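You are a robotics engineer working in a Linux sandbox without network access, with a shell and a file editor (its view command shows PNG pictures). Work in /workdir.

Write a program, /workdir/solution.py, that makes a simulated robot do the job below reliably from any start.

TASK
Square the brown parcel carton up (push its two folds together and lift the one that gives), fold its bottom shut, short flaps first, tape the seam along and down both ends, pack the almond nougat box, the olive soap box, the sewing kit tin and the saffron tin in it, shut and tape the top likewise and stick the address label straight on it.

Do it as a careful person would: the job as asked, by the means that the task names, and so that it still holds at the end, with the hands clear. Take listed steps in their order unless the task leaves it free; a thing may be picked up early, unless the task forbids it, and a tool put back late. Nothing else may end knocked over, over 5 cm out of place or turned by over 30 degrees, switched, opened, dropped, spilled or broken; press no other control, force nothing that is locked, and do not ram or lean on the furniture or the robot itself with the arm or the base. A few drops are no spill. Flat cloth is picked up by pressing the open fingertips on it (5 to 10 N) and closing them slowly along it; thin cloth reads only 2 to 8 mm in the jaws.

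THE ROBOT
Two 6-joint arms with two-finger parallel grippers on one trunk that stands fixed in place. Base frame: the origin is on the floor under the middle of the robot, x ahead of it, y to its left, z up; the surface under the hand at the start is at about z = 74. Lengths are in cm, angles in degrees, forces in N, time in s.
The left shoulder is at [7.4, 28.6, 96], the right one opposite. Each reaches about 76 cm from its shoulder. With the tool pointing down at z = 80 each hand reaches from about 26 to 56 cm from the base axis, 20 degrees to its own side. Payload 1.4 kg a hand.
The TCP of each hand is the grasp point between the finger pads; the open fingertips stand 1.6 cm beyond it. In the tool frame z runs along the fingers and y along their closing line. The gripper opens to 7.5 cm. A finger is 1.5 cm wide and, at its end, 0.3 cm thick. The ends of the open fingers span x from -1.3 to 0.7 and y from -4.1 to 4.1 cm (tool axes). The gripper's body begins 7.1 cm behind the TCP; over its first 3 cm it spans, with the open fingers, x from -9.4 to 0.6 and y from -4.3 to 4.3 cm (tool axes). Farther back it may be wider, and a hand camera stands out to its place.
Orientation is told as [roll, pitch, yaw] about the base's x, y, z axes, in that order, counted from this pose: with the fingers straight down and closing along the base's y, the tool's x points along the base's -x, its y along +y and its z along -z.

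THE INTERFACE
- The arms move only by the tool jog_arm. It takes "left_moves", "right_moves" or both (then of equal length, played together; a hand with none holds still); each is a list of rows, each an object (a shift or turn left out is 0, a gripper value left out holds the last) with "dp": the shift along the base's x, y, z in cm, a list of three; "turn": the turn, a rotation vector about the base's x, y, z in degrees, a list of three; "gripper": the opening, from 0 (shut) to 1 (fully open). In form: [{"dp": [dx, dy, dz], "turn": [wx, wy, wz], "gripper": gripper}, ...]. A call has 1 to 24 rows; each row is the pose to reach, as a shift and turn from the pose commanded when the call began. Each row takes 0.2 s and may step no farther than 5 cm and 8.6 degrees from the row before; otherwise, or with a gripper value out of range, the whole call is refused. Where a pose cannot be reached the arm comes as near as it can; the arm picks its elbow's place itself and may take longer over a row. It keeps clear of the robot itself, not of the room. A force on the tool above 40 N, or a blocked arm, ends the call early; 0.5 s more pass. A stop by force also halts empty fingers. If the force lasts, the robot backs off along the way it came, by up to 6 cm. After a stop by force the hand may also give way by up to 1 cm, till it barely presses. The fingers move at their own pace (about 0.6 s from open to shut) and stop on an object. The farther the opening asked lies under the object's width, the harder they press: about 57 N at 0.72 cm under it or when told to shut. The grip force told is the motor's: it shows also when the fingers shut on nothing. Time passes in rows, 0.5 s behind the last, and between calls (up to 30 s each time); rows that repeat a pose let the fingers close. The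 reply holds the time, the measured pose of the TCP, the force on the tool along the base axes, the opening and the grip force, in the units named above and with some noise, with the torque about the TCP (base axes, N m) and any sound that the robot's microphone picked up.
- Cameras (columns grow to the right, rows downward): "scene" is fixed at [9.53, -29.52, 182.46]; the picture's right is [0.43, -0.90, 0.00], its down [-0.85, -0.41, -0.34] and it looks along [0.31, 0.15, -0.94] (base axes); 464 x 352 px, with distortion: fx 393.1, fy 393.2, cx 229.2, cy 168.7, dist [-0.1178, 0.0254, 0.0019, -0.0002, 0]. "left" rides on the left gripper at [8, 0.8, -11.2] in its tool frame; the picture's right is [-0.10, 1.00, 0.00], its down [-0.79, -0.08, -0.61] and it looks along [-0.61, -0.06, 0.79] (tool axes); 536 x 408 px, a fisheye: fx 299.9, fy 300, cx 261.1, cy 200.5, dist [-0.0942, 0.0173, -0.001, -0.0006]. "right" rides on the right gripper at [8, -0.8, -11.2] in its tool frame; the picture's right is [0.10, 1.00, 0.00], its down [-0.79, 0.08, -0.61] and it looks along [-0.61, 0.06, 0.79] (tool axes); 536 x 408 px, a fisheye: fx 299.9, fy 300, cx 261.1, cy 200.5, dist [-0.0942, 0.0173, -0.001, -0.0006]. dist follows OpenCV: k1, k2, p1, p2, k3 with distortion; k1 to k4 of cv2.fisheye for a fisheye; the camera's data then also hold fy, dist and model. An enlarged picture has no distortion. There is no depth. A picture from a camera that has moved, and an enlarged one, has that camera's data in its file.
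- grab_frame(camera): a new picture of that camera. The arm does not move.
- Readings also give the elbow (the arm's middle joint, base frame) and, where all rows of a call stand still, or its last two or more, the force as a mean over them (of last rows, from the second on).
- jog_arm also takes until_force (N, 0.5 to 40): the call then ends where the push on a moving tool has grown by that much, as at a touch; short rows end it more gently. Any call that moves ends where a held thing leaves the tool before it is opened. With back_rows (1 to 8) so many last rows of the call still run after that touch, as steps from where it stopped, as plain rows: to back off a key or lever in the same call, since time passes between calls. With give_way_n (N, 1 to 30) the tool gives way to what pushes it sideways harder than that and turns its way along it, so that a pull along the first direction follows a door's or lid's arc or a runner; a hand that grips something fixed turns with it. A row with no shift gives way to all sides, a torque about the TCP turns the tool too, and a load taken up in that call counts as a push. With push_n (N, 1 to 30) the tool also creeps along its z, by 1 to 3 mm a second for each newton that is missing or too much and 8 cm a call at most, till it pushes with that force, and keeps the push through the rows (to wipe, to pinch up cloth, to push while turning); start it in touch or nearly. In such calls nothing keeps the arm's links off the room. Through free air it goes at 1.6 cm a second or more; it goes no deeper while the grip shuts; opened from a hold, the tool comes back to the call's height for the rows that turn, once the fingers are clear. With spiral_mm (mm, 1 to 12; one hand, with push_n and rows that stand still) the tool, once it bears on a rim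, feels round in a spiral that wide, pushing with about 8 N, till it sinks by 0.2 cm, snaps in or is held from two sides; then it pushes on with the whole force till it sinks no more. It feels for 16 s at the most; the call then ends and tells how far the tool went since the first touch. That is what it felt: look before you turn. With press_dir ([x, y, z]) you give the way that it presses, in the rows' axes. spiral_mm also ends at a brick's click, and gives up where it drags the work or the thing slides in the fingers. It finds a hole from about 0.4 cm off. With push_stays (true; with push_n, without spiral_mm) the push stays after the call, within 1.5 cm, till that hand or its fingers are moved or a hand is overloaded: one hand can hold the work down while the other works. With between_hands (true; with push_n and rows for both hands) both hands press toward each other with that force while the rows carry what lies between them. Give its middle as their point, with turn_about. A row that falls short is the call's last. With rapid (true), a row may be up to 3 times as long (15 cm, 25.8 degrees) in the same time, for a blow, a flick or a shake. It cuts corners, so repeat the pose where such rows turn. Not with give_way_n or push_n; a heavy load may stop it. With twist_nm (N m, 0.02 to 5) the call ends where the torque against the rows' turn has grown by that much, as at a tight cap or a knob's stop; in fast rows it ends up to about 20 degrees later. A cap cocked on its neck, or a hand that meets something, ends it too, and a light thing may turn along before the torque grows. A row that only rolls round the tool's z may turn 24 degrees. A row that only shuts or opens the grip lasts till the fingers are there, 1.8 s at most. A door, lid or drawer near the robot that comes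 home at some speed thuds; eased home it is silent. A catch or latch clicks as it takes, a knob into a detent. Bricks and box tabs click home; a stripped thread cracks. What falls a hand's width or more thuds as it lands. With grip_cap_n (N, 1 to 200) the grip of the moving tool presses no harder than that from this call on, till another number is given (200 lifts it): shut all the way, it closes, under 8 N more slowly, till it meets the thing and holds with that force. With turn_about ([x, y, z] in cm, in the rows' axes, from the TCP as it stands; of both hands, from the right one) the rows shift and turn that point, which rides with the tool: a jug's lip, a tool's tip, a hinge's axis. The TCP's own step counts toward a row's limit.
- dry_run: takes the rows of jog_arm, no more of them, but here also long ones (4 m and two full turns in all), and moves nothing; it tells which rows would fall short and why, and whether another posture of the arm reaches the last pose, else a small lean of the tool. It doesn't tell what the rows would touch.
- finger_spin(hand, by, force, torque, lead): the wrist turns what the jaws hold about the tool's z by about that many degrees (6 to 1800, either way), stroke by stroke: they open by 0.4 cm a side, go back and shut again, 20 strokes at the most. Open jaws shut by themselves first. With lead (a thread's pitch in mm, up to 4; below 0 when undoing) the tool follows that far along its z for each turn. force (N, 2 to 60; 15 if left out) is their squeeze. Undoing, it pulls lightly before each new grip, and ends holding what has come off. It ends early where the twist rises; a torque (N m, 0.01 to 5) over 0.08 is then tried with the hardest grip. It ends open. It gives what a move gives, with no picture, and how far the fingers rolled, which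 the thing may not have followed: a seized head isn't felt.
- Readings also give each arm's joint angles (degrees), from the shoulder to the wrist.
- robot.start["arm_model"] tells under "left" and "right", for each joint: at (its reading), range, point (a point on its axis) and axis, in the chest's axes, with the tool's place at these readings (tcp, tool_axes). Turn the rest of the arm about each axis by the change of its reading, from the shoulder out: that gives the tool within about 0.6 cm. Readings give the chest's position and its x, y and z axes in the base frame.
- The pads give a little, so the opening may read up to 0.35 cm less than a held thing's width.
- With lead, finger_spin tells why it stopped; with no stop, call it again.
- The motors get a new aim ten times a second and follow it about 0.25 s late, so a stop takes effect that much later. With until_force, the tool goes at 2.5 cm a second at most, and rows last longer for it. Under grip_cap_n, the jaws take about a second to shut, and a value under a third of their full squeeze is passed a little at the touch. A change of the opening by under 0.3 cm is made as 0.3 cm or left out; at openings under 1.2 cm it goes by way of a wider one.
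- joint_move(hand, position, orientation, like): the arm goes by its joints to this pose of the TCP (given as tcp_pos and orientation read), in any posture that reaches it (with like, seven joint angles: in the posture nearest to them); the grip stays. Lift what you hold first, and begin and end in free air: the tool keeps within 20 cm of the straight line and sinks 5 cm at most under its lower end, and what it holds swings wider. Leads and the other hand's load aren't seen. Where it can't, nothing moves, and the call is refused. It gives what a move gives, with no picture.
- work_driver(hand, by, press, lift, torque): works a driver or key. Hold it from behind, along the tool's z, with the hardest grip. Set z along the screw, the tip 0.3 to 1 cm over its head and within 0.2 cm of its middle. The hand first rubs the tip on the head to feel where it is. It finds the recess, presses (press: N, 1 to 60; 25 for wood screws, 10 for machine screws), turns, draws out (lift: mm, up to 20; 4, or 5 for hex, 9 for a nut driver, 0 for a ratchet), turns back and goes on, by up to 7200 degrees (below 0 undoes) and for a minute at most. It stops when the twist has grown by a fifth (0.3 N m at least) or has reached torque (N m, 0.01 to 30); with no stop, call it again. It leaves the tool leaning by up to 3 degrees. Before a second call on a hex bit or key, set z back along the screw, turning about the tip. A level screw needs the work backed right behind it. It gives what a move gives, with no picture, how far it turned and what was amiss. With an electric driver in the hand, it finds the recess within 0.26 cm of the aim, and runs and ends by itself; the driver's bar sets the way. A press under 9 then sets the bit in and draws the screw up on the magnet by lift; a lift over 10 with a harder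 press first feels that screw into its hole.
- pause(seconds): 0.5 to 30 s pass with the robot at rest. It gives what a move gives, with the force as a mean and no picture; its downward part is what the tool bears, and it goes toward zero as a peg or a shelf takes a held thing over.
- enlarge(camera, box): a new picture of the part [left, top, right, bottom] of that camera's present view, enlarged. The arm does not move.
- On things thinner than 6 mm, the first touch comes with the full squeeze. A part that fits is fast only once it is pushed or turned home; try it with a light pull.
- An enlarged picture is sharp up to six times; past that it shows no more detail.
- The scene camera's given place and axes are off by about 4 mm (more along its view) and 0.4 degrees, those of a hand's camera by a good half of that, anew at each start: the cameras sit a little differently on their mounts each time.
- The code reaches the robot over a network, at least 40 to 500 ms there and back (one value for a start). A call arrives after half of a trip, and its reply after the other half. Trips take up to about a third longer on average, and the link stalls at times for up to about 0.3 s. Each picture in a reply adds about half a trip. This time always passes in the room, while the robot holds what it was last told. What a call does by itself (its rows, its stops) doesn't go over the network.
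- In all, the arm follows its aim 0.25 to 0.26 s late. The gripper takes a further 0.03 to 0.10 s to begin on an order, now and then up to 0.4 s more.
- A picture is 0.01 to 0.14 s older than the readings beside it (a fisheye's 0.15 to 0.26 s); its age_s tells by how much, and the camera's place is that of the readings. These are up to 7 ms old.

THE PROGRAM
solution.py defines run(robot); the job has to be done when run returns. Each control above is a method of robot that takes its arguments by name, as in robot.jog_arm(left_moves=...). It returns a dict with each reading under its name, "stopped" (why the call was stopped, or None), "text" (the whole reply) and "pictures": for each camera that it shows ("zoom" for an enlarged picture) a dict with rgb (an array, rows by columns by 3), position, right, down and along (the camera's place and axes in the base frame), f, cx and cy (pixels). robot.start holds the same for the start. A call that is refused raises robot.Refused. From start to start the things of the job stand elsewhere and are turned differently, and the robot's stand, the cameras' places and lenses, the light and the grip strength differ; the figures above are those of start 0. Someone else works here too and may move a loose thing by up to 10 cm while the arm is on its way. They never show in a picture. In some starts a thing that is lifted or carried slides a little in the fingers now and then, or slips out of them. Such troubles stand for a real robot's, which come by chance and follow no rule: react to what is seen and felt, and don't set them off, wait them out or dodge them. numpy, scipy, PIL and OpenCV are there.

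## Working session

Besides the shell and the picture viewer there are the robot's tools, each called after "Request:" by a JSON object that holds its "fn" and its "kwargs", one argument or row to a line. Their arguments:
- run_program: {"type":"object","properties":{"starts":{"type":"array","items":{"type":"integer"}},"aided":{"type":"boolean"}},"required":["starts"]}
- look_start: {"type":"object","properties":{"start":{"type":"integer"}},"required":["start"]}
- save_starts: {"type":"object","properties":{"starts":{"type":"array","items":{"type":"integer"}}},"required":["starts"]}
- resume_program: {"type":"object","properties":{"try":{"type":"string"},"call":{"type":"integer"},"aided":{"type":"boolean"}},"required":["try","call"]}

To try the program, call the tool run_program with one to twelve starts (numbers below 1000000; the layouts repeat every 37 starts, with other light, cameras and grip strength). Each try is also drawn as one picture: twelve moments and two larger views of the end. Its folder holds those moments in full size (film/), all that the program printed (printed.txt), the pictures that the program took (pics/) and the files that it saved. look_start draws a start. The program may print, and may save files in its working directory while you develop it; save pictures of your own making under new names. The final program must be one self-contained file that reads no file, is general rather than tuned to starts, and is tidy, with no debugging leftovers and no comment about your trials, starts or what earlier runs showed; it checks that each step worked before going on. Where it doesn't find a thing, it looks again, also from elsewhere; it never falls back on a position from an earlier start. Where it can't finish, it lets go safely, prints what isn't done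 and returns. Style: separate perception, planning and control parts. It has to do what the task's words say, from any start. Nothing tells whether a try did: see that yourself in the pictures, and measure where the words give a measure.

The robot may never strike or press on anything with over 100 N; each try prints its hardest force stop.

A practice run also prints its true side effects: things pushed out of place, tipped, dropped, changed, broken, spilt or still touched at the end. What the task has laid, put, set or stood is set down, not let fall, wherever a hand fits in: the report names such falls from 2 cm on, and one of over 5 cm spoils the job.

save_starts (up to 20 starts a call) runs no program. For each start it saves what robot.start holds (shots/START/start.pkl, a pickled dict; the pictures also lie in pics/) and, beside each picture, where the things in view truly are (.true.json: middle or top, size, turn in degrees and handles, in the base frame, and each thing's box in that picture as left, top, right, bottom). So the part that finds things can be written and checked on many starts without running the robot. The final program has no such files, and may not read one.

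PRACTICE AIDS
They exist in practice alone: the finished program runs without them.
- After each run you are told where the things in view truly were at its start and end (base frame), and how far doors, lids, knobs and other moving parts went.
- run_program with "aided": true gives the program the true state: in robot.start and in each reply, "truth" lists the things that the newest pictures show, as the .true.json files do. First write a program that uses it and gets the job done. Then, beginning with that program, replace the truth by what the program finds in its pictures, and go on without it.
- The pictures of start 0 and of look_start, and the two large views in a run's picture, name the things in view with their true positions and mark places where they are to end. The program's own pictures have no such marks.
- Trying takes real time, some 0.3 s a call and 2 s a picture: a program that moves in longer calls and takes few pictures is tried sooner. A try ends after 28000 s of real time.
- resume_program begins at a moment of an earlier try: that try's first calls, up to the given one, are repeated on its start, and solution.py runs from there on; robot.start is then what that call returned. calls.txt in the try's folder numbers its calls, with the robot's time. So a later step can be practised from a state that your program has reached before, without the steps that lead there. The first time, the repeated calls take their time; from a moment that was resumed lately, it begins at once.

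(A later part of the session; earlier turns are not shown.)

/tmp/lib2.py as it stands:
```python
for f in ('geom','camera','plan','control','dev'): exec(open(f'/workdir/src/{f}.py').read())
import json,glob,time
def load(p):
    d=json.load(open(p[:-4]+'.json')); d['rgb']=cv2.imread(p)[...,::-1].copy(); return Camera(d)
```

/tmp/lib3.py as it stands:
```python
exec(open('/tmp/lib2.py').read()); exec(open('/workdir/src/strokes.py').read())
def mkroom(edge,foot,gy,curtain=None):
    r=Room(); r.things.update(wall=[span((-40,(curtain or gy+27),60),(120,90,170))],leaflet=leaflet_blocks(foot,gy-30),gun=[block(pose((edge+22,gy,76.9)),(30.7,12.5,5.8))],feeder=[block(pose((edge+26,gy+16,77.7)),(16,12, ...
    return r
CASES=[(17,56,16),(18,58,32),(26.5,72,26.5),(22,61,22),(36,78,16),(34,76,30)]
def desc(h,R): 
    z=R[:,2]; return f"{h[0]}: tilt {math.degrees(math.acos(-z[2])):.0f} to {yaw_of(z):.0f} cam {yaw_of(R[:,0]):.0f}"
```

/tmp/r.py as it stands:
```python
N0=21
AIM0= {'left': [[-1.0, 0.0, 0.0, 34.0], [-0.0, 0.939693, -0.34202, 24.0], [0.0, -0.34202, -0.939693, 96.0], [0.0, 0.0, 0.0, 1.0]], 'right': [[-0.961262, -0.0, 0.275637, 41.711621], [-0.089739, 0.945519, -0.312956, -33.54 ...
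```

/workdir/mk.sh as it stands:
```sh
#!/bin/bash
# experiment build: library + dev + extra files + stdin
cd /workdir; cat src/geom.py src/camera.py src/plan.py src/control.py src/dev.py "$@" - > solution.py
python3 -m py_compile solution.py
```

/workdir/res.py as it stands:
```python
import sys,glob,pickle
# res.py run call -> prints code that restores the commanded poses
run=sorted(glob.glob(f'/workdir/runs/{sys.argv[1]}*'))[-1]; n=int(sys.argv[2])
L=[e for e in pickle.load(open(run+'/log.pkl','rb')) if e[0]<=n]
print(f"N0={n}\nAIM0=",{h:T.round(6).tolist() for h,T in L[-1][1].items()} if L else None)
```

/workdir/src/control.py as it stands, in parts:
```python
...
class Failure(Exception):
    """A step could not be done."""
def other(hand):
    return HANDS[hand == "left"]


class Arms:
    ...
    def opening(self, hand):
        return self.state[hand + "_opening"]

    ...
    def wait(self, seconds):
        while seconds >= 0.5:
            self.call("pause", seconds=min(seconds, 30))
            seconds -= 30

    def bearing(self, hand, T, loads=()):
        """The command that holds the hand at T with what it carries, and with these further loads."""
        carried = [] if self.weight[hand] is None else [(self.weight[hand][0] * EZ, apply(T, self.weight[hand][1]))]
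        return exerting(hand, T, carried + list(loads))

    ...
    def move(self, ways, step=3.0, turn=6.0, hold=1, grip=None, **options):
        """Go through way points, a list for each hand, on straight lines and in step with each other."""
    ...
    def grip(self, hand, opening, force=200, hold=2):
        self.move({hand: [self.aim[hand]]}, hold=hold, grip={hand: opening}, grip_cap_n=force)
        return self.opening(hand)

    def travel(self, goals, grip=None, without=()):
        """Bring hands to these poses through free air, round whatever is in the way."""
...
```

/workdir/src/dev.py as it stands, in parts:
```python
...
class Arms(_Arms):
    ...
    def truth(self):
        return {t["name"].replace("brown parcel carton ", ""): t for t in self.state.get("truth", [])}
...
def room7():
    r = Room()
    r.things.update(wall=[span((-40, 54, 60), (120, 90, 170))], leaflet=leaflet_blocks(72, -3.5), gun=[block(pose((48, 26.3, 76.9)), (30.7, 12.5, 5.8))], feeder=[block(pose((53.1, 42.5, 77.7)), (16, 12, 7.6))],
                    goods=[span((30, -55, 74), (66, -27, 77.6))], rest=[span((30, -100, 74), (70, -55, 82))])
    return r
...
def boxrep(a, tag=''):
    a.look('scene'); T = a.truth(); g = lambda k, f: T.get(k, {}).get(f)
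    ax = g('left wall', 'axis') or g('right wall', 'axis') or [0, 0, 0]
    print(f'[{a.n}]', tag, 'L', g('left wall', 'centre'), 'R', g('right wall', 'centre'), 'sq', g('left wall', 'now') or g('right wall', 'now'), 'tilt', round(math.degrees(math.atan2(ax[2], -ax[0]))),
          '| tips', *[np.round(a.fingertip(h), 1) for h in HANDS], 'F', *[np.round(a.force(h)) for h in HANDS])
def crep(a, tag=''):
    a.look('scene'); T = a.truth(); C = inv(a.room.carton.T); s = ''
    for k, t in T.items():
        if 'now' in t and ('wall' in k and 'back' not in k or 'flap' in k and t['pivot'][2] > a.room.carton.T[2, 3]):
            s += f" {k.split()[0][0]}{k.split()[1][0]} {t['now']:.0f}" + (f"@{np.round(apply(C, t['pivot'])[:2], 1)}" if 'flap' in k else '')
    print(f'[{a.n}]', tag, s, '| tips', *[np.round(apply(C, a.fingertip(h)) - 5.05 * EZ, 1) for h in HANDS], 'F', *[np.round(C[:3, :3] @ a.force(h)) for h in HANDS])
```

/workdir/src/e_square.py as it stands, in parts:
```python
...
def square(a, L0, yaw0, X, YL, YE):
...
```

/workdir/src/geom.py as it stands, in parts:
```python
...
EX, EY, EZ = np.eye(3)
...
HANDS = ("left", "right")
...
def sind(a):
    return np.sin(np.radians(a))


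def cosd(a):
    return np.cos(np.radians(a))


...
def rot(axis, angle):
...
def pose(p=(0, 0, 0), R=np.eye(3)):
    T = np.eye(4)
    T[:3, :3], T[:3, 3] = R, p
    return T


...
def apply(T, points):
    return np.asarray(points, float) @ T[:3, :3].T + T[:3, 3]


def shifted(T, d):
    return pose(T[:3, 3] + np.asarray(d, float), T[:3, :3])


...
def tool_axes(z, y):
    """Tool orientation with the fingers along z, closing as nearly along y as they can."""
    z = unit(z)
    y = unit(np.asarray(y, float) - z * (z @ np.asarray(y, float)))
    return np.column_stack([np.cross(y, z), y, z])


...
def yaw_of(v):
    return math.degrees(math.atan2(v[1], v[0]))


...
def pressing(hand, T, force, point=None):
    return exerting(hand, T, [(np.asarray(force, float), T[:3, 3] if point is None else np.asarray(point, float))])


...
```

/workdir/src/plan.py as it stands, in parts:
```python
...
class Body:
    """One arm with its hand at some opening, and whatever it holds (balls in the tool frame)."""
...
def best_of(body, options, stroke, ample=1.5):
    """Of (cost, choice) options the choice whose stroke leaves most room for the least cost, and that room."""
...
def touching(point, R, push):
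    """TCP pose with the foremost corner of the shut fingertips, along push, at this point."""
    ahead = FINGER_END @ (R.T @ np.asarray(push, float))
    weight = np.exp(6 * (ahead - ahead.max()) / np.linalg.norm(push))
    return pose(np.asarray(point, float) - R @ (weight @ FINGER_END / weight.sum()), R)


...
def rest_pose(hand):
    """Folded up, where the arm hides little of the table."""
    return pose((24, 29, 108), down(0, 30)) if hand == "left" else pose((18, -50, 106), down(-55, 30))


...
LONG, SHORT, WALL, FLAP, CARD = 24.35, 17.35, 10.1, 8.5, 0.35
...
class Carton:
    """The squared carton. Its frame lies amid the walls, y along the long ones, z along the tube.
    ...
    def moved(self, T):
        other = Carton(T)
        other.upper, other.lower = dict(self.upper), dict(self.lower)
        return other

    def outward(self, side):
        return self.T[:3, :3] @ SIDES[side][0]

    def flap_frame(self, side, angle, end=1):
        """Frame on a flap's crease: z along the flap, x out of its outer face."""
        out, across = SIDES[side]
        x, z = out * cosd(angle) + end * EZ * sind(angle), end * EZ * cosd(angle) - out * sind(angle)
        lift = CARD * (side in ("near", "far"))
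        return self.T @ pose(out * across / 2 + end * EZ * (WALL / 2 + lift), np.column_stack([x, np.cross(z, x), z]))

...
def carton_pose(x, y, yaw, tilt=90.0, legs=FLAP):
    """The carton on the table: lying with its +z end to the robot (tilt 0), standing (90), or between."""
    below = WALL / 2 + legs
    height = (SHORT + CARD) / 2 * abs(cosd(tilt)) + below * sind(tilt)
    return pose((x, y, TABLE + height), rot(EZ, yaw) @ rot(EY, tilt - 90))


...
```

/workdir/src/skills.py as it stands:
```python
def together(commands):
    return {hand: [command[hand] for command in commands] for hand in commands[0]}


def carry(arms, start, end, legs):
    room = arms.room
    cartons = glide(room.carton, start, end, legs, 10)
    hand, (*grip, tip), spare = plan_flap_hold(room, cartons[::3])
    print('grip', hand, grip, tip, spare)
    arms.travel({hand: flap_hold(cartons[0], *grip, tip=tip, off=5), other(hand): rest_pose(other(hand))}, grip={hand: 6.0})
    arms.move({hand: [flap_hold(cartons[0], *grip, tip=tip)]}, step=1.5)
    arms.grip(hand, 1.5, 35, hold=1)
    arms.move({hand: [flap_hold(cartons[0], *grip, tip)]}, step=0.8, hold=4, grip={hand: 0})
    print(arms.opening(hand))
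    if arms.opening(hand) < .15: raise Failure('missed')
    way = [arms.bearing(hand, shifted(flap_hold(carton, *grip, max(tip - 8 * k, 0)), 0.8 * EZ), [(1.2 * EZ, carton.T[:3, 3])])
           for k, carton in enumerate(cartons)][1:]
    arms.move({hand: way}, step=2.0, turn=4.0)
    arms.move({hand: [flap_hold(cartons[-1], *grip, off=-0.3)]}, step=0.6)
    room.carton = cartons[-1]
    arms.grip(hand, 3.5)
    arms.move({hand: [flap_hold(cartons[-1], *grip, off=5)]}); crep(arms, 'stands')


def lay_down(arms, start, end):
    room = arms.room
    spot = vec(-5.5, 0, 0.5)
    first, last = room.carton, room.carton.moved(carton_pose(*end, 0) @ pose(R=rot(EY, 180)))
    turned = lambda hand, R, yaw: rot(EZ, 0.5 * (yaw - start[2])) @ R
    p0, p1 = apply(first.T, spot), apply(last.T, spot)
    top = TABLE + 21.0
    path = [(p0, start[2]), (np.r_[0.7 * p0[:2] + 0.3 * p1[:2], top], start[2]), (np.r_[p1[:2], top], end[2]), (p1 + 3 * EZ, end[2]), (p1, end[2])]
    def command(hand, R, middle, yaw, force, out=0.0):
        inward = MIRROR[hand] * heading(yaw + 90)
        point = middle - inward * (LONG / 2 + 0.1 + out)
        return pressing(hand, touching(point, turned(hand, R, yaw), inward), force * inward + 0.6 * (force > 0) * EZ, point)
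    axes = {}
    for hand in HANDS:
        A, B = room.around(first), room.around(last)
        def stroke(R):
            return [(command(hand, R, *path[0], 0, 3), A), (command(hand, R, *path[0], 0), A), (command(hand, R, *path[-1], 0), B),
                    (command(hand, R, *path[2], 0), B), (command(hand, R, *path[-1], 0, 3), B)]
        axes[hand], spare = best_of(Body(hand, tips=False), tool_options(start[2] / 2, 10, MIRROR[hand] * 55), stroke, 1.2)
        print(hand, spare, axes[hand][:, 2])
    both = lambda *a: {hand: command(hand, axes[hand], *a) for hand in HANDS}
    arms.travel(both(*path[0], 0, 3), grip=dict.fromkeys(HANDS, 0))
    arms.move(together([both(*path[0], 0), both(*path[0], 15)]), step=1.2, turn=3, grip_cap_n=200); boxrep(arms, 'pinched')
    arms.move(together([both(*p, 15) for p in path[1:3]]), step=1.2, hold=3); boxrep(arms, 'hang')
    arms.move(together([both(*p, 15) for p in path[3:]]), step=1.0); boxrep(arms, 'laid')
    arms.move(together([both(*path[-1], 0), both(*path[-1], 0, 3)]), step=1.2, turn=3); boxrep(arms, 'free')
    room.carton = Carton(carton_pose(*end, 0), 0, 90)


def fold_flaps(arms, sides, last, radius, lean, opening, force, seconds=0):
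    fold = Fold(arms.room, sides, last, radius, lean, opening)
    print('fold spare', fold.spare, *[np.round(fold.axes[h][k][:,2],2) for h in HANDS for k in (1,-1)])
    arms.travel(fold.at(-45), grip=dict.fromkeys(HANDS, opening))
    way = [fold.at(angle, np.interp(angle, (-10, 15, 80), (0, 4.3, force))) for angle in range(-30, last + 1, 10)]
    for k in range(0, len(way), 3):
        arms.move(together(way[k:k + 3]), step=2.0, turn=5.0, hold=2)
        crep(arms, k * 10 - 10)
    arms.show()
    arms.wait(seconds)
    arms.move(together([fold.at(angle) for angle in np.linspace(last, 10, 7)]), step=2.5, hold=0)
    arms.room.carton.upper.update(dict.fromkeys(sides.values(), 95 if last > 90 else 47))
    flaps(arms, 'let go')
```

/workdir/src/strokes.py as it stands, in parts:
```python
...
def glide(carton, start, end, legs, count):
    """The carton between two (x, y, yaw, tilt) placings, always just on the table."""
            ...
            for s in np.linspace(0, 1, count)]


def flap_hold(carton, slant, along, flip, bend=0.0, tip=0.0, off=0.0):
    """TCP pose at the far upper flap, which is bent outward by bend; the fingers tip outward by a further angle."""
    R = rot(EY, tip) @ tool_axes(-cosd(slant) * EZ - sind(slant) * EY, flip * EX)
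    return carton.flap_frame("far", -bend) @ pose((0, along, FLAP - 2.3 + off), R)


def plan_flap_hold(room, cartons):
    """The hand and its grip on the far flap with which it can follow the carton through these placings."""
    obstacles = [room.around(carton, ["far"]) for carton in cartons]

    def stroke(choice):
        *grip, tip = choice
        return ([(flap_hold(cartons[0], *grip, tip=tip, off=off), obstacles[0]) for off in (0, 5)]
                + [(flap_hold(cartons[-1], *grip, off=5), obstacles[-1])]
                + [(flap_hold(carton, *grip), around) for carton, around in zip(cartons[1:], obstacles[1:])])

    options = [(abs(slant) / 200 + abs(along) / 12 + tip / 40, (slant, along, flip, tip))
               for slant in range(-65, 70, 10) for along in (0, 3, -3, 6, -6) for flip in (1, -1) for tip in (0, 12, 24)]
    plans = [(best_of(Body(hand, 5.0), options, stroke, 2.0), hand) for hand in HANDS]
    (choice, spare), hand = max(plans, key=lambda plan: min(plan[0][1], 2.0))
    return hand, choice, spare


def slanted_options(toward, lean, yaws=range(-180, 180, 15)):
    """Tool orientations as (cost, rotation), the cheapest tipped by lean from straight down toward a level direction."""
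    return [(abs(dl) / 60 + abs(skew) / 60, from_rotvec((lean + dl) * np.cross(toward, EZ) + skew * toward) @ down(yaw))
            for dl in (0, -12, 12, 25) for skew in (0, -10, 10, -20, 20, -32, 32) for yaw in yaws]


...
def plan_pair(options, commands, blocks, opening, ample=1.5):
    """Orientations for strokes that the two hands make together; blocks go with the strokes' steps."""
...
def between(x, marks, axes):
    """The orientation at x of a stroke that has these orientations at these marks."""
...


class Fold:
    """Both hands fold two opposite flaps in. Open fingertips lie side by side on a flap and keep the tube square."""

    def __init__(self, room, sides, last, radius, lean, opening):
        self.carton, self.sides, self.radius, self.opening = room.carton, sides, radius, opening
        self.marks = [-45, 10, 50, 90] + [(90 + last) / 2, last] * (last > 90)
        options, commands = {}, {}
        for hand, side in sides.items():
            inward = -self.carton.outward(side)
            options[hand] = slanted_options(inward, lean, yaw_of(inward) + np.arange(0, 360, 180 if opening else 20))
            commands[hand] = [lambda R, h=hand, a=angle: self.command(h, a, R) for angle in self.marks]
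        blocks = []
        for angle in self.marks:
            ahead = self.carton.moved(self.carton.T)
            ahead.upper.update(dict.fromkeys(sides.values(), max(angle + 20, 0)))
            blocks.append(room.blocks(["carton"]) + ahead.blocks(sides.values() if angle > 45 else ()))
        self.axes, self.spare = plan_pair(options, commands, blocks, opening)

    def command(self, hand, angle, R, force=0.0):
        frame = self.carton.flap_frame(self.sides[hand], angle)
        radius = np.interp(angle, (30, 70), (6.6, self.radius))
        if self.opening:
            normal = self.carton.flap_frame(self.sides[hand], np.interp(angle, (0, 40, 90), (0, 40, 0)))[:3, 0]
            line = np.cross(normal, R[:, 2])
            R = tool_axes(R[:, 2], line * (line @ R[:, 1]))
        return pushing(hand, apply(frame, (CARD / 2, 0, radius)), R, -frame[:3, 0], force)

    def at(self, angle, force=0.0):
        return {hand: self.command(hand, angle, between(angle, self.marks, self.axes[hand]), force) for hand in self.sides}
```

Request:
{"fn": "resume_program", "kwargs": {
  "try": "042_start7",
  "call": 21,
  "aided": true
}}

```text
start 7: the program crashed; ended at 62 s after 6 calls; force stops 0; side effects: none; picture: runs/089_start7/film.png
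truly, at the start (base frame, cm): brown parcel carton middle [46.0, 4.5, 74.2], turned -90.0 degrees; almond nougat box middle [60.4, -43.7, 75.3], turned -1.0 degrees; brown parcel carton inside top [41.5, 4.5, 82.8], turned -90.0 degrees; olive soap box middle [39.0, -31.2, 75.7], turned -88.0 degrees; sewing kit tin middle [51.2, -30.5, 75.2], turned -71.0 degrees; saffron tin middle [36.4, -46.7, 75.2], turned -98.0 degrees; address label middle [50.5, 42.5, 81.5], turned -90.0 degrees; drawer front panel middle [38.3, -70.0, 77.6], turned -90.0 degrees; softener insert middle [42.5, -53.6, 75.9], turned -87.0 degrees; label feeder middle [53.1, 42.5, 77.7], turned -90.0 degrees; liquid detergent gate middle [55.0, -54.0, 76.8], turned -85.0 degrees; red tape gun middle [49.4, 26.5, 76.9], turned 0.0 degrees; soap drawer body middle [54.6, -70.0, 76.4], turned -90.0 degrees; bleach insert middle [41.5, -85.9, 75.9], turned -94.0 degrees; brown parcel carton left bottom flap middle [37.0, 8.0, 74.9], turned to 0.0 degrees (shut 90.0, open 0.0); brown parcel carton left wall middle [46.0, 8.0, 74.9], turned to 2.0 degrees (shut 90.0, open 0.0)
truly, at the end (base frame, cm): almond nougat box middle [60.4, -43.7, 75.3], turned -1.0 degrees; olive soap box middle [39.0, -31.2, 75.7], turned -88.0 degrees; sewing kit tin middle [51.2, -30.5, 75.2], turned -71.0 degrees; saffron tin middle [36.4, -46.7, 75.2], turned -98.0 degrees; address label middle [50.5, 42.5, 81.5], turned -90.0 degrees; brown parcel carton back bottom flap middle [37.0, -5.7, 90.8], turned to 1.6 degrees (shut 90.0, open 0.0); brown parcel carton left bottom flap middle [36.2, 8.7, 82.6], turned to -0.1 degrees (shut 90.0, open 0.0); brown parcel carton back wall middle [46.4, -4.9, 90.9],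 turned to 105.5 degrees (shut 90.0, open 0.0); brown parcel carton front bottom flap middle [36.7, -1.2, 74.2], turned to 0.4 degrees (shut 90.0, open 0.0); brown parcel carton left wall middle [45.1, 9.5, 82.6], turned to 74.5 degrees (shut 90.0, open 0.0); brown parcel carton right bottom flap middle [38.3, -15.5, 82.5], turned to -0.0 degrees (shut 90.0, open 0.0); brown parcel carton right wall middle [47.3, -14.7, 82.5], turned to 74.5 degrees (shut 90.0, open 0.0); brown parcel carton back top flap middle [55.7, -4.0, 90.9], turned to 0.0 degrees (shut 90.0, open 0.0); brown parcel carton left top flap middle [54.1, 10.3, 82.6], turned to -0.0 degrees (shut 90.0, open 0.0); brown parcel carton right top flap middle [56.2, -14.0, 82.5], turned to -0.1 degrees (shut 90.0, open 0.0); red tape gun middle [49.4, 26.5, 76.9], turned 0.0 degrees
truly, parts that move: brown parcel carton left bottom flap turns from 90 (shut) to 0 (open) degrees: 0 at the start, -0.1 to 0 on the way, -0.1 at the end; brown parcel carton left wall turns from 90 (shut) to 0 (open) degrees: 2 at the start, 2 to 79.4 on the way, 74.5 at the end; brown parcel carton right wall turns from 90 (shut) to 0 (open) degrees: 79.4 at the start, 74.5 to 79.4 on the way, 74.5 at the end; brown parcel carton right bottom flap turns from 90 (shut) to 0 (open) degrees: -0 at the start, -0 to -0 on the way, -0 at the end; brown parcel carton right top flap turns from 90 (shut) to 0 (open) degrees: -0.1 at the start, -0.1 to -0.1 on the way, -0.1 at the end; brown parcel carton left top flap turns from 90 (shut) to 0 (open) degrees: -0 at the start, -0 to -0 on the way, -0 at the end; brown parcel carton back wall turns from 90 (shut) to 0 (open) degrees: 100.6 at the start, 100.6 to 105.5 on the way, 105.5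 at the end; brown parcel carton back bottom flap turns from 90 (shut) to 0 (open) degrees: -0 at the start, -0 to 8.3 on the way, 1.6 at the end
grip right [-65, 6, -1] 24 1.143360461634602
0.0
Traceback (most recent call last):
  File "solution.py", line 879, in run
    carry(a,st,(40,1,-15,90),FLAP)
    ~~~~~^^^^^^^^^^^^^^^^^^^^^^^^^
  File "solution.py", line 823, in carry
    if arms.opening(hand) < .15: raise Failure('missed')
                                 ^^^^^^^^^^^^^^^^^^^^^^^
<run_path>.Failure: missed
```

```bash
cd /workdir; sed -i 's/obstacles = \[room.around(carton, \["far"\]) for carton in cartons\]/obstacles = [room.around(carton) for carton in cartons]/; s/best_of(Body(hand, 5.0), options, stroke, 2.0)/best_of(Body(hand, 5.5), options, stroke, 1.5)/; s/min(plan\[0\]\[1\], 2.0))/min(plan[0][1], 1.5))/' src/strokes.py
cat > /tmp/t.py <<'EOF'
exec(open('/tmp/lib3.py').read())
for edge,foot,gy in CASES:
 r=mkroom(edge,foot,gy)
 for Xl in (max(edge+12,38),foot-17):
  s=f'{edge} {foot} {gy} X {Xl}'
  for y0 in (0,-15,-30,15):
    X=max(edge+11,35); Y=gy-24
    r.carton=Carton(carton_pose(X,Y,-15,90))
    cs=glide(r.carton,(Xl,Y-5,y0,0),(X,Y,-15,90),8.5,10)
    h,ch,sp=plan_flap_hold(r,cs[::3])
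    s+=f" | {y0}: {h[0]} {sp:.1f} {ch}"
  print(s)
EOF
python3 /tmp/t.py
```

```text
17 56 16 X 38 | 0: r 1.2 (-25, 3, -1, 24) | -15: r 1.7 (-25, -3, -1, 24) | -30: r 1.6 (-25, 0, -1, 24) | 15: r 0.7 (-65, -3, -1, 0)
17 56 16 X 39 | 0: r 1.2 (-25, 3, -1, 24) | -15: r 1.3 (-25, 0, -1, 24) | -30: r 1.6 (-25, 0, -1, 12) | 15: l 0.7 (65, 3, 1, 12)
18 58 32 X 38 | 0: r 1.8 (-45, -3, -1, 24) | -15: r 0.7 (-65, -3, -1, 24) | -30: r 0.4 (-35, 0, -1, 24) | 15: r 0.5 (-35, 0, -1, 12)
18 58 32 X 41 | 0: r 2.0 (-35, -3, -1, 12) | -15: r 1.6 (-55, -3, -1, 12) | -30: r 1.5 (-55, -3, -1, 24) | 15: r 0.4 (-35, 0, -1, 12)
26.5 72 26.5 X 38.5 | 0: r 1.7 (-35, -3, -1, 24) | -15: r 1.8 (-55, -3, -1, 24) | -30: r 0.1 (-35, 0, -1, 0) | 15: l -0.7 (65, 0, 1, 12)
26.5 72 26.5 X 55 | 0: r 2.1 (-35, -3, -1, 12) | -15: r 2.3 (-35, -3, -1, 12) | -30: r 2.5 (-35, -3, -1, 0) | 15: r 1.5 (-35, -3, -1, 12)
22 61 22 X 38 | 0: l 1.4 (55, 3, 1, 24) | -15: r 1.4 (-45, -3, -1, 24) | -30: r 1.1 (-25, 0, -1, 24) | 15: l 0.7 (65, 3, 1, 12)
22 61 22 X 44 | 0: l 1.4 (55, 3, 1, 24) | -15: r 2.0 (-25, -3, -1, 12) | -30: l 1.4 (55, 3, 1, 12) | 15: l 1.4 (55, 3, 1, 12)
36 78 16 X 48 | 0: r 0.2 (-55, -6, 1, 12) | -15: r -0.1 (-45, -3, -1, 24) | -30: r 1.8 (-55, -3, -1, 24) | 15: r 0.4 (-35, -3, 1, 12)
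36 78 16 X 61 | 0: r 1.9 (-55, -3, -1, 12) | -15: r 1.8 (-55, -3, -1, 24) | -30: r 1.9 (-55, -3, -1, 12) | 15: r 1.8 (-55, -3, -1, 12)
34 76 30 X 46 | 0: r 1.7 (-55, -3, -1, 24) | -15: r 1.3 (-55, -3, -1, 12) | -30: r 1.9 (-55, -3, -1, 12) | 15: r 1.0 (-55, -3, -1, 24)
34 76 30 X 59 | 0: r 1.9 (-55, -3, -1, 12) | -15: r 1.9 (-55, -3, -1, 12) | -30: r 1.9 (-55, -3, -1, 0) | 15: r 1.9 (-55, -3, -1, 12)
```

```bash
cd /workdir; python3 - <<'EOF'
s=open('/workdir/src/strokes.py').read()
a=s.index('def flap_hold'); b=s.index('def slanted_options')
s=s[:a]+'''def flap_hold(carton, slant, along, flip, tip=0.0, off=0.0):
    """TCP pose at the far upper flap; the hand may slant along the flap and tip outward from it."""
    R = rot(EY, tip) @ tool_axes(-cosd(slant) * EZ - sind(slant) * EY, flip * EX)
    return carton.flap_frame("far", 0) @ pose((0, along, FLAP - 2.3 - max(tip, 0) / 30 + off), R)


def plan_carry(room, cartons):
    """The hand, and its poses before, at and after these placings of the carton, with which it holds the far flap."""
    obstacles = [room.around(carton) for carton in cartons]
    tilts = [math.degrees(math.acos(carton.T[2, 2].clip(-1, 1))) for carton in cartons]

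    def poses(grip, first, last):
        tips = [max(first - tilts[0] + tilt, 0) + last * max(1 - tilt / 30, 0) for tilt in tilts]
        return ([flap_hold(cartons[0], *grip, tips[0], 5.0)] + [flap_hold(c, *grip, tip) for c, tip in zip(cartons, tips)]
                + [flap_hold(cartons[-1], *grip, last, 4.5)])

    around = [obstacles[0], *obstacles, obstacles[-1]]
    options = [(abs(slant) / 150 + abs(along) / 12 + first / 150 - last / 40, ((slant, along, flip), first, last))
               for slant in range(-60, 61, 10) for along in (0, 3, -3) for flip in (1, -1)
               for first in ((12, 24, 36) if tilts[0] > 45 else (0,)) for last in (0, -12)]
    plans = [(best_of(Body(hand, 6.0), options, lambda choice: list(zip(poses(*choice), around)), 1.4), hand) for hand in HANDS]
    (choice, spare), hand = max(plans, key=lambda plan: min(plan[0][1], 1.4))
    print('carry', hand, choice, spare)
    return hand, poses(*choice), spare


'''+s[b:]
open('/workdir/src/strokes.py','w').write(s)
s=open('/workdir/src/skills.py').read()
a=s.index('def carry'); b=s.index('def lay_down')
s=s[:a]+'''def carry(arms, start, end, legs):
    room = arms.room
    cartons = glide(room.carton, start, end, legs, 10 if start[3] < 45 else 5)
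    hand, (before, *way, after), spare = plan_carry(room, cartons)
    arms.travel({hand: before, other(hand): rest_pose(other(hand))}, grip={hand: 6.0})
    arms.move({hand: [way[0]]}, step=1.5)
    lifted = [arms.bearing(hand, shifted(T, 0.8 * EZ), [(1.2 * EZ, carton.T[:3, 3])]) for T, carton in zip(way, cartons)]
    risen = 0
    if start[3] < 45:
        risen = 3
        arms.grip(hand, 0, 4, hold=6); print(arms.opening(hand)); boxrep(arms)
        arms.move({hand: lifted[1:risen + 1]}, step=1.2, turn=4.0); print(arms.opening(hand)); boxrep(arms)
    print(arms.grip(hand, 0, 35, hold=5))
    if arms.opening(hand) < .15: raise Failure('missed')
    arms.move({hand: lifted[risen:]}, step=2.0, turn=4.0)
    arms.move({hand: [shifted(way[-1], -0.3 * EZ)]}, step=0.6)
    room.carton = cartons[-1]
    arms.grip(hand, 3.5)
    arms.move({hand: [after]}); crep(arms, 'stands')


'''+s[b:]
open('/workdir/src/skills.py','w').write(s)
EOF
cat > /tmp/t.py <<'EOF'
exec(open('/tmp/lib3.py').read())
for edge,foot,gy in CASES:
 r=mkroom(edge,foot,gy)
 for Xl in (max(edge+12,38),foot-17):
    X=max(edge+11,35); Y=gy-24
    r.carton=Carton(carton_pose(X,Y,-15,90))
    cs=glide(r.carton,(Xl,Y-5,0,0),(X,Y,-15,90),8.5,10)
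    print(edge,foot,gy,Xl,end=' '); t=time.time(); plan_carry(r,cs)
 plan_carry(r,glide(r.carton,(X,Y,-15,90),(X,Y,-45,90),8.5,5))
print(time.time()-t)
EOF
python3 /tmp/t.py
```

```text
17 56 16 38 carry right ((-10, 0, -1), 24, -12) 1.790278936877531
17 56 16 39 carry left ((50, 3, 1), 12, -12) 2.040625651555855
carry right ((-30, 0, -1), 0, 0) 1.5610424239474239
18 58 32 38 carry right ((-40, -3, -1), 24, 0) 1.8028634500183998
18 58 32 41 carry right ((-40, -3, -1), 12, 0) 1.8836028929040651
carry right ((-30, 0, -1), 0, -12) 1.5669890397664439
26.5 72 26.5 38.5 carry left ((40, 3, 1), 24, -12) 1.99295294732581
26.5 72 26.5 55 carry right ((-30, -3, -1), 12, 0) 2.018247524323847
carry right ((-30, -3, -1), 0, 0) 1.5523085893404698
22 61 22 38 carry left ((50, 3, 1), 24, -12) 1.9923402817164773
22 61 22 44 carry left ((30, 3, 1), 12, -12) 2.179783552562821
carry right ((-30, 0, -1), 0, 0) 1.5610424239474239
36 78 16 48 carry right ((-40, -3, -1), 36, -12) 1.2891914678719218
36 78 16 61 carry right ((-50, -3, -1), 12, 0) 1.9247125198988506
carry right ((-50, -3, -1), 0, 0) 1.7483217318027933
34 76 30 46 carry right ((-50, -3, -1), 24, 0) 1.6341345500793167
34 76 30 59 carry right ((-50, -3, -1), 12, 0) 1.6341345500793167
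carry right ((-50, -3, -1), 0, 0) 1.2226781428572728
1.2859165668487549
```

```bash
cd /workdir; ./mk.sh src/strokes.py src/skills.py /tmp/r.py <<'EOF'
def run(robot):
    a=Arms(robot,room7()); st=(42.35,-4.8,1,0); a.room.carton=Carton(carton_pose(*st))
    carry(a,st,(40,1,-15,90),FLAP)
    fold_flaps(a,dict(left='left',right='right'),150,5.5,28,7.5,6)
    if a.truth()['left bottom flap']['now']<80: return
    carry(a,(40,1,-15,90),(39,1,-45,90),FLAP)
    fold_flaps(a,dict(left='near',right='far'),90,5.8,35,0,7); boxrep(a)
EOF
```

```text
(no output)
```

Request:
{"fn": "resume_program", "kwargs": {
  "try": "042_start7",
  "call": 21,
  "aided": true
}}

```text
start 7: the program ran to its end; ended at 100 s after 31 calls; force stops 0; side effects: none; picture: runs/090_start7/film.png
truly, at the start (base frame, cm): brown parcel carton middle [46.0, 4.5, 74.2], turned -90.0 degrees; almond nougat box middle [60.4, -43.7, 75.3], turned -1.0 degrees; brown parcel carton inside top [41.5, 4.5, 82.8], turned -90.0 degrees; olive soap box middle [39.0, -31.2, 75.7], turned -88.0 degrees; sewing kit tin middle [51.2, -30.5, 75.2], turned -71.0 degrees; saffron tin middle [36.4, -46.7, 75.2], turned -98.0 degrees; address label middle [50.5, 42.5, 81.5], turned -90.0 degrees; drawer front panel middle [38.3, -70.0, 77.6], turned -90.0 degrees; softener insert middle [42.5, -53.6, 75.9], turned -87.0 degrees; label feeder middle [53.1, 42.5, 77.7], turned -90.0 degrees; liquid detergent gate middle [55.0, -54.0, 76.8], turned -85.0 degrees; red tape gun middle [49.4, 26.5, 76.9], turned 0.0 degrees; soap drawer body middle [54.6, -70.0, 76.4], turned -90.0 degrees; bleach insert middle [41.5, -85.9, 75.9], turned -94.0 degrees; brown parcel carton left bottom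 flap middle [37.0, 8.0, 74.9], turned to 0.0 degrees (shut 90.0, open 0.0); brown parcel carton left wall middle [46.0, 8.0, 74.9], turned to 2.0 degrees (shut 90.0, open 0.0)
truly, at the end (base frame, cm): brown parcel carton middle [35.1, 8.7, 87.6], turned -105.0 degrees; almond nougat box middle [60.4, -43.7, 75.3], turned -1.0 degrees; brown parcel carton inside top [43.5, 6.5, 92.1], turned -105.0 degrees; olive soap box middle [39.0, -31.2, 75.7], turned -88.0 degrees; sewing kit tin middle [51.2, -30.5, 75.2], turned -71.0 degrees; saffron tin middle [36.4, -46.7, 75.2], turned -98.0 degrees; address label middle [50.5, 42.5, 81.5], turned -90.0 degrees; brown parcel carton left bottom flap middle [45.4, 14.0, 93.2], turned to 77.8 degrees (shut 90.0, open 0.0); brown parcel carton right bottom flap middle [40.6, -4.4, 96.5], turned to 15.0 degrees (shut 90.0, open 0.0); brown parcel carton front bottom flap middle [35.1, 8.8, 97.0], turned to -0.8 degrees (shut 90.0, open 0.0); brown parcel carton left wall middle [46.6, 18.0, 87.6], turned to 88.3 degrees (shut 90.0, open 0.0); brown parcel carton back bottom flap middle [51.7, 3.8, 97.0], turned to 1.3 degrees (shut 90.0, open 0.0); brown parcel carton right wall middle [40.3, -5.5, 87.6], turned to 88.3 degrees (shut 90.0, open 0.0); brown parcel carton back wall middle [51.8, 3.8, 87.6], turned to 91.7 degrees (shut 90.0, open 0.0); brown parcel carton left top flap middle [46.6, 18.0, 78.7], turned to -0.0 degrees (shut 90.0, open 0.0); brown parcel carton right top flap middle [40.3, -5.5, 78.7], turned to -0.1 degrees (shut 90.0, open 0.0)
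truly, parts that move: brown parcel carton left bottom flap turns from 90 (shut) to 0 (open) degrees: 0 at the start, -0.1 to 144.3 on the way, 77.8 at the end; brown parcel carton left wall turns from 90 (shut) to 0 (open) degrees: 2 at the start, 2 to 88.8 on the way, 88.3 at the end; brown parcel carton right wall turns from 90 (shut) to 0 (open) degrees: 79.4 at the start, 76.9 to 88.8 on the way, 88.3 at the end; brown parcel carton right bottom flap turns from 90 (shut) to 0 (open) degrees: -0 at the start, -0 to 32.9 on the way, 15 at the end; brown parcel carton right top flap turns from 90 (shut) to 0 (open) degrees: -0.1 at the start, -0.1 to -0.1 on the way, -0.1 at the end; brown parcel carton left top flap turns from 90 (shut) to 0 (open) degrees: -0 at the start, -0 to -0 on the way, -0 at the end; brown parcel carton back wall turns from 90 (shut) to 0 (open) degrees: 100.6 at the start, 91.2 to 103.1 on the way, 91.7 at the end; brown parcel carton back bottom flap turns from 90 (shut) to 0 (open) degrees: -0 at the start, -6.5 to 6.9 on the way, 1.3 at the end
carry left ((50, 3, 1), 24, -12) 1.5358341703676182
1.52
[26]  L [42.5, 7.5, 82.7] R [42.4, -16.8, 82.6] sq 76.9 tilt 0 | tips [32.4 -3.7 92.2] [ 18.7 -51.1 104.9] F [-0.  0.  1.] [ 1. -2.  2.]
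0.3
[28]  L [43.0, 10.5, 89.9] R [39.7, -13.6, 87.8] sq 78.2 tilt 28 | tips [ 36.7  -0.8 102. ] [ 18.6 -51.1 104.9] F [-2. -0. -5.] [ 1. -0.  1.]
0.29
[34] stands  bb 2@[10.3 -1.4] lb -0@[ 2.7 12.8] fb 0@[-6.5  2.7] rb -0@[  1.1 -11.5] lw 80 rw 80 | tips [ 8.7  1.4 10.3] [ -7.2 -55.8  12.3] F [-4. -0. -3.] [ 1. -1.  1.]
fold spare 1.4037389967479303 [ 0.04 -0.49 -0.87] [-0.07 -0.27 -0.96] [ 0.12  0.45 -0.88] [ 0.07  0.27 -0.96]
[38] -10  lb 1@[ 2.4 12.3] rb -0@[  1.2 -12. ] lw 80 rw 80 fb 0@[-6.7  2. ] bb 2@[10.3 -1.7] | tips [ 0.  14.7  5.5] [  0.1 -14.5   6.1] F [ 0.  1. -2.] [-0. -2. -1.]
[40] 20  rb 14@[  1.2 -12.4] lb 14@[ 2.1 11.8] rw 89 lw 89 fb 0@[-7.   0.2] bb 2@[10.3 -0.7] | tips [ 0.1 10.8  5.9] [ -0.1 -11.1   5.9] F [-1.  4.  0.] [-2. -5. -0.]
[42] 50  lb 43@[ 2.2 12.5] rb 20@[  1.5 -11.9] rw 89 lw 89 fb 0@[-6.8  0.8] bb 2@[10.6 -0.1] | tips [0.4 9.  3.7] [ -0.5 -10.6   2.8] F [-2.  4.  2.] [ 1. -6.  4.]
[44] 80  lb 78@[ 2.2 13.5] rb 27@[  1.7 -10.8] rw 88 lw 88 fb -0@[-6.7  1.8] bb 1@[10.6  0.8] | tips [0.2 8.  1.2] [ -0.7 -10.2   0.6] F [2. 5. 6.] [ 1. -8.  7.]
[46] 110  lb 111@[ 2.2 14.2] rb 28@[  1.7 -10.2] rw 88 lw 88 fb -0@[-6.7  2.5] bb 1@[10.7  1.5] | tips [-0.1  7.4 -1.8] [ -0.6 -10.   -0.5] F [-6. -1.  2.] [ 1. -5. 16.]
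[48] 140  lb 135@[ 2.3 14.2] rb 31@[  1.8 -10.2] lw 88 rw 88 fb -0@[-6.7  2.5] bb 1@[10.7  1.5] | tips [-0.3  9.1 -4. ] [ -0.5 -10.2  -0.6] F [-1. -2.  2.] [-1. -4. 20.]
[50] 170  lb 144@[ 2.3 14.2] lw 88 rb 33@[  1.8 -10.2] rw 88 fb -1@[-6.7  2.5] | tips [-0.3  9.9 -4.5] [ -0.5 -10.2  -0.6] F [-3. -2.  2.] [-1. -3. 20.]
[50]  | l [42.5 11.3 89.6] e[ 0.1 -1.5  0.8] r[-4. -1. -1.] F[-3. -1.  2.] o7.49 | r [36.7 -9.4 93.5] e[1.1 1.7 5. ] r[ 8. -4. -1.] F[-2. -3. 20.] o7.5
[52] let go {'left b': 78, 'right b': 15, 'left wall': 88, 'right wall': 88} [43.5, 6.5, 92.1] -105.0
```

```bash
cd /workdir; python3 - <<'EOF'
s=open('/workdir/src/strokes.py').read()
s=s[:s.index('class Fold')]
s+='''class Fold:
    """Two opposite flaps and the hands that fold them in. Open fingertips, side by side, keep the tube square."""

    def __init__(self, room, sides, last, lean, opening):
        self.carton, self.sides, self.opening = room.carton, sides, opening
        self.marks = [-45, 10, 50, 90] + [(90 + last) / 2, last] * (last > 90)
        options, commands, blocks = {}, {}, []
        for hand, side in sides.items():
            inward = -self.carton.outward(side)
            options[hand] = slanted_options(inward, lean, yaw_of(inward) + np.arange(0, 360, 180 if opening else 20))
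            commands[hand] = [lambda R, h=hand, a=angle: self.command(h, a, R=R) for angle in self.marks]
        for angle in self.marks:
            ahead = self.carton.moved(self.carton.T)
            ahead.upper.update(dict.fromkeys(sides.values(), max(angle + 20, 0)))
            blocks.append(room.blocks(["carton"]) + ahead.blocks(sides.values() if angle > 45 else ()))
        self.axes, self.spare = plan_pair(options, commands, blocks, opening)

    @staticmethod
    def lever(angle):
        return np.interp(angle, (30, 80), (6.4, 5.5))

    def force(self, hand, angle, lever=None):
        """The push that bends the crease on at this angle."""
        torque = np.interp(angle, (-10, 12, 90, 150), (0, 27, 36, 40))
        return -torque / (lever or self.lever(angle)) * self.carton.flap_frame(self.sides[hand], angle)[:3, 0]

    def command(self, hand, angle, force=(0, 0, 0), lever=None, R=None):
        side = self.sides[hand]
        R = between(angle, self.marks, self.axes[hand]) if R is None else R
        if self.opening:
            line = np.cross(self.carton.flap_frame(side, np.interp(angle, (0, 40, 90), (0, 40, 0)))[:3, 0], R[:, 2])
            R = tool_axes(R[:, 2], line * (line @ R[:, 1]))
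        frame = self.carton.flap_frame(side, angle)
        point = apply(frame, (CARD / 2, 0, lever or self.lever(angle)))
        return pressing(hand, touching(point, R, -frame[:3, 0]), force, point)

    def against(self, hand, angle, stay, lever, weight):
        """One hand folds while the other, on its flap at the angle stay, takes up the push."""
        push = self.force(hand, angle)
        return {hand: self.command(hand, angle, push - 1.5 * (angle < 40) * EZ),
                other(hand): self.command(other(hand), stay, -push * (1, 1, 0) - weight * EZ, lever)}

    def both(self, angle, share):
        return {hand: self.command(hand, angle, share * self.force(hand, angle)) for hand in HANDS}
'''
open('/workdir/src/strokes.py','w').write(s)
s=open('/workdir/src/skills.py').read()
s=s[:s.index('def fold_flaps')]
s+='''def fold_flaps(arms, sides, last, lean, opening, seconds=0):
    fold = Fold(arms.room, sides, last, lean, opening)
    print('fold spare', fold.spare)
    arms.travel(fold.both(-45, 0), grip=dict.fromkeys(HANDS, opening))
    def go(way):
        for k in range(0, len(way), 4):
            arms.move(together(way[k:k + 4]), step=1.5, turn=4.0, hold=2); crep(arms)
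    angles = range(-10, 91, 10)
    go([fold.against("left", angle, min(angle, 0), 2.5, 0) for angle in angles] + [fold.both(90, 1) | {"right": fold.command("right", -45, lever=3)}]
       + [{"left": fold.command("left", 50), "right": fold.command("right", -30)}])
    go([fold.against("right", angle, 88, 4.0, 9) for angle in angles])
    if last > 90:
        go([fold.both(60, 0)] + [fold.both(angle, 1) for angle in range(80, last + 1, 10)])
    arms.wait(seconds)
    arms.move(together([fold.both(angle, 0) for angle in np.linspace(last, 20, 7)]), step=2.5, hold=0)
    arms.room.carton.upper.update(dict.fromkeys(sides.values(), 95 if last > 90 else 47))
    crep(arms, 'let go')
'''
open('/workdir/src/skills.py','w').write(s)
EOF
python3 res.py 090 34 > /tmp/r.py
./mk.sh src/strokes.py src/skills.py /tmp/r.py <<'EOF'
def run(robot):
    a=Arms(robot,room7()); a.room.carton=Carton(carton_pose(41.5,1.2,-16))
    fold_flaps(a,dict(left='left',right='right'),150,28,7.5)
    if a.truth()['left bottom flap']['now']<80 or a.truth()['right bottom flap']['now']<80: return
    carry(a,(41.5,1.2,-16,90),(39,1,-45,90),FLAP)
    fold_flaps(a,dict(left='near',right='far'),90,35,0); boxrep(a)
EOF
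```

```text
(no output)
```

Request:
{"fn": "resume_program", "kwargs": {
  "try": "090_start7",
  "call": 34,
  "aided": true
}}

```text
start 7: the program ran to its end; ended at 110 s after 24 calls; force stops 0; side effects: none; picture: runs/091_start7/film.png
truly, at the start (base frame, cm): brown parcel carton middle [46.0, 4.5, 74.2], turned -90.0 degrees; almond nougat box middle [60.4, -43.7, 75.3], turned -1.0 degrees; brown parcel carton inside top [41.5, 4.5, 82.8], turned -90.0 degrees; olive soap box middle [39.0, -31.2, 75.7], turned -88.0 degrees; sewing kit tin middle [51.2, -30.5, 75.2], turned -71.0 degrees; saffron tin middle [36.4, -46.7, 75.2], turned -98.0 degrees; address label middle [50.5, 42.5, 81.5], turned -90.0 degrees; drawer front panel middle [38.3, -70.0, 77.6], turned -90.0 degrees; softener insert middle [42.5, -53.6, 75.9], turned -87.0 degrees; label feeder middle [53.1, 42.5, 77.7], turned -90.0 degrees; liquid detergent gate middle [55.0, -54.0, 76.8], turned -85.0 degrees; red tape gun middle [49.4, 26.5, 76.9], turned 0.0 degrees; soap drawer body middle [54.6, -70.0, 76.4], turned -90.0 degrees; bleach insert middle [41.5, -85.9, 75.9], turned -94.0 degrees; brown parcel carton left bottom flap middle [37.0, 8.0, 74.9], turned to 0.0 degrees (shut 90.0, open 0.0); brown parcel carton left wall middle [46.0, 8.0, 74.9], turned to 2.0 degrees (shut 90.0, open 0.0)
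truly, at the end (base frame, cm): brown parcel carton middle [33.5, 4.6, 87.6], turned -85.0 degrees; almond nougat box middle [60.4, -43.7, 75.3], turned -1.0 degrees; brown parcel carton inside top [42.1, 5.4, 92.1], turned -85.0 degrees; olive soap box middle [39.0, -31.2, 75.7], turned -88.0 degrees; sewing kit tin middle [51.2, -30.5, 75.2], turned -71.0 degrees; saffron tin middle [36.4, -46.7, 75.2], turned -98.0 degrees; address label middle [50.5, 42.5, 81.5], turned -90.0 degrees; brown parcel carton left bottom flap middle [40.3, 12.6, 96.4], turned to 18.4 degrees (shut 90.0, open 0.0); brown parcel carton right bottom flap middle [43.0, -9.3, 96.5], turned to 15.4 degrees (shut 90.0, open 0.0); brown parcel carton left wall middle [40.8, 13.9, 87.6], turned to 65.3 degrees (shut 90.0, open 0.0); brown parcel carton right wall middle [42.6, -10.4, 87.6], turned to 65.3 degrees (shut 90.0, open 0.0); brown parcel carton back bottom flap middle [50.2, -1.1, 97.0], turned to -4.7 degrees (shut 90.0, open 0.0); brown parcel carton front bottom flap middle [33.0, 4.6, 97.0], turned to -7.2 degrees (shut 90.0, open 0.0); brown parcel carton back wall middle [49.9, -1.1, 87.6], turned to 114.7 degrees (shut 90.0, open 0.0); brown parcel carton left top flap middle [40.8, 13.9, 78.7], turned to -0.0 degrees (shut 90.0, open 0.0); brown parcel carton right top flap middle [42.6, -10.5, 78.7], turned to -1.3 degrees (shut 90.0, open 0.0)
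truly, parts that move: brown parcel carton left bottom flap turns from 90 (shut) to 0 (open) degrees: 0 at the start, -0.1 to 32.9 on the way, 18.4 at the end; brown parcel carton left wall turns from 90 (shut) to 0 (open) degrees: 2 at the start, 2 to 88.5 on the way, 65.3 at the end; brown parcel carton right wall turns from 90 (shut) to 0 (open) degrees: 79.4 at the start, 63.8 to 88.5 on the way, 65.3 at the end; brown parcel carton right bottom flap turns from 90 (shut) to 0 (open) degrees: -0 at the start, -0 to 26.5 on the way, 15.4 at the end; brown parcel carton right top flap turns from 90 (shut) to 0 (open) degrees: -0.1 at the start, -1.6 to -0.1 on the way, -1.3 at the end; brown parcel carton left top flap turns from 90 (shut) to 0 (open) degrees: -0 at the start, -0 to -0 on the way, -0 at the end; brown parcel carton back wall turns from 90 (shut) to 0 (open) degrees: 100.6 at the start, 91.5 to 116.2 on the way, 114.7 at the end; brown parcel carton back bottom flap turns from 90 (shut) to 0 (open) degrees: -0 at the start, -12 to 6.9 on the way, -4.7 at the end
fold spare 1.4037389967479277
[38]   rb 13@[  0.1 -13. ] lb 12@[-0.  11.3] rw 88 lw 88 bb 2@[ 8.7 -0.9] fb 0@[-8.6 -0.7] | tips [-0.1 10.8  5. ] [  0.3 -12.5   2.4] F [-0.  4.  1.] [-4. -7. -2.]
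[40]   rb 16@[  0.2 -14.1] lb 16@[-0.5 10.2] rw 86 lw 86 bb 1@[ 8.5 -2.2] fb 0@[-8.9 -1.6] | tips [0.3 9.4 2.5] [  0.4 -13.5   2.4] F [0. 7. 4.] [-0. -4.  2.]
[42]   rb 14@[  0.3 -15.3] lb 22@[-1.   9.1] lw 84 rw 84 bb 0@[ 8.3 -3.5] fb 0@[-9.1 -2.8] | tips [0.5 8.8 0.2] [  0.5 -15.3   2. ] F [0. 5. 5.] [ 1. -2.  3.]
[44]   lb 9@[-1.6  8.4] rb 6@[  0.1 -15.9] lw 82 rw 82 bb 0@[ 7.9 -4.4] fb -0@[-9.4 -3.2] | tips [0.  8.5 3.4] [ -0.1 -16.6   4.5] F [-2.  0. -1.] [-1. -1. -0.]
[46]   lb 19@[-1.7  8.4] rb 18@[  4.9 -15.1] lw 70 rw 70 fb -5@[-7.1 -2.9] bb -4@[10.2 -3.9] | tips [ 0.1  8.2 -0.3] [  0.4 -13.    5.3] F [-0.  6.  4.] [-0. -8.  2.]
[48]   rb 23@[  5.2 -14. ] lb 21@[-2.1  9.2] lw 66 rw 66 bb -8@[10.2 -3.2] fb -10@[-7.1 -1.6] | tips [-0.3  9.  -0.5] [  0.7 -12.    3.2] F [-2.  7.  5.] [  1. -12.  10.]
[50]   rb 26@[  5. -13.] lb 23@[-2.6 10.1] lw 65 rw 65 bb -10@[ 9.8 -2.4] fb -14@[-7.4 -0.7] | tips [-0.7 10.1 -0.6] [  0.5 -11.7   1.2] F [-2.  6.  4.] [  4. -12.  16.]
[52]   rb 24@[  4.6 -11.9] lb 22@[-4.2 10.8] lw 64 rw 64 bb -10@[ 8.8 -1.1] fb -10@[-8.5  0. ] | tips [-0.2 10.1  0.8] [  0.1 -10.8   1.3] F [-1.  8. 14.] [  2. -15.  18.]
[54]   rb 23@[  5.4 -11.6] lb 30@[-3.3 11.1] lw 64 rw 64 bb -12@[ 9.7 -0.8] fb -15@[-7.6  0.4] | tips [ 1.3 11.3  0. ] [  0.6 -11.    0.5] F [-2.  4. 18.] [ 2. -8. 26.]
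[56]   rb 26@[  5.7 -11.5] lb 33@[-3.  11.3] lw 64 rw 64 fb -23@[-7.3  0.5] bb -12@[10.  -0.7] | tips [ 1.6 12.   0. ] [  0.3 -11.9   0. ] F [-3.  3. 16.] [ 1. -5. 23.]
[58] let go  lb 18@[-4.2 12. ] rb 15@[  4.3 -10.8] lw 65 rw 65 bb -5@[8.7 0.1] fb -7@[-8.6  1.1] | tips [ 0.2 10.8  5.2] [ -0.  -10.8   5.4] F [-0. -1. -1.] [1. 2. 1.]
```

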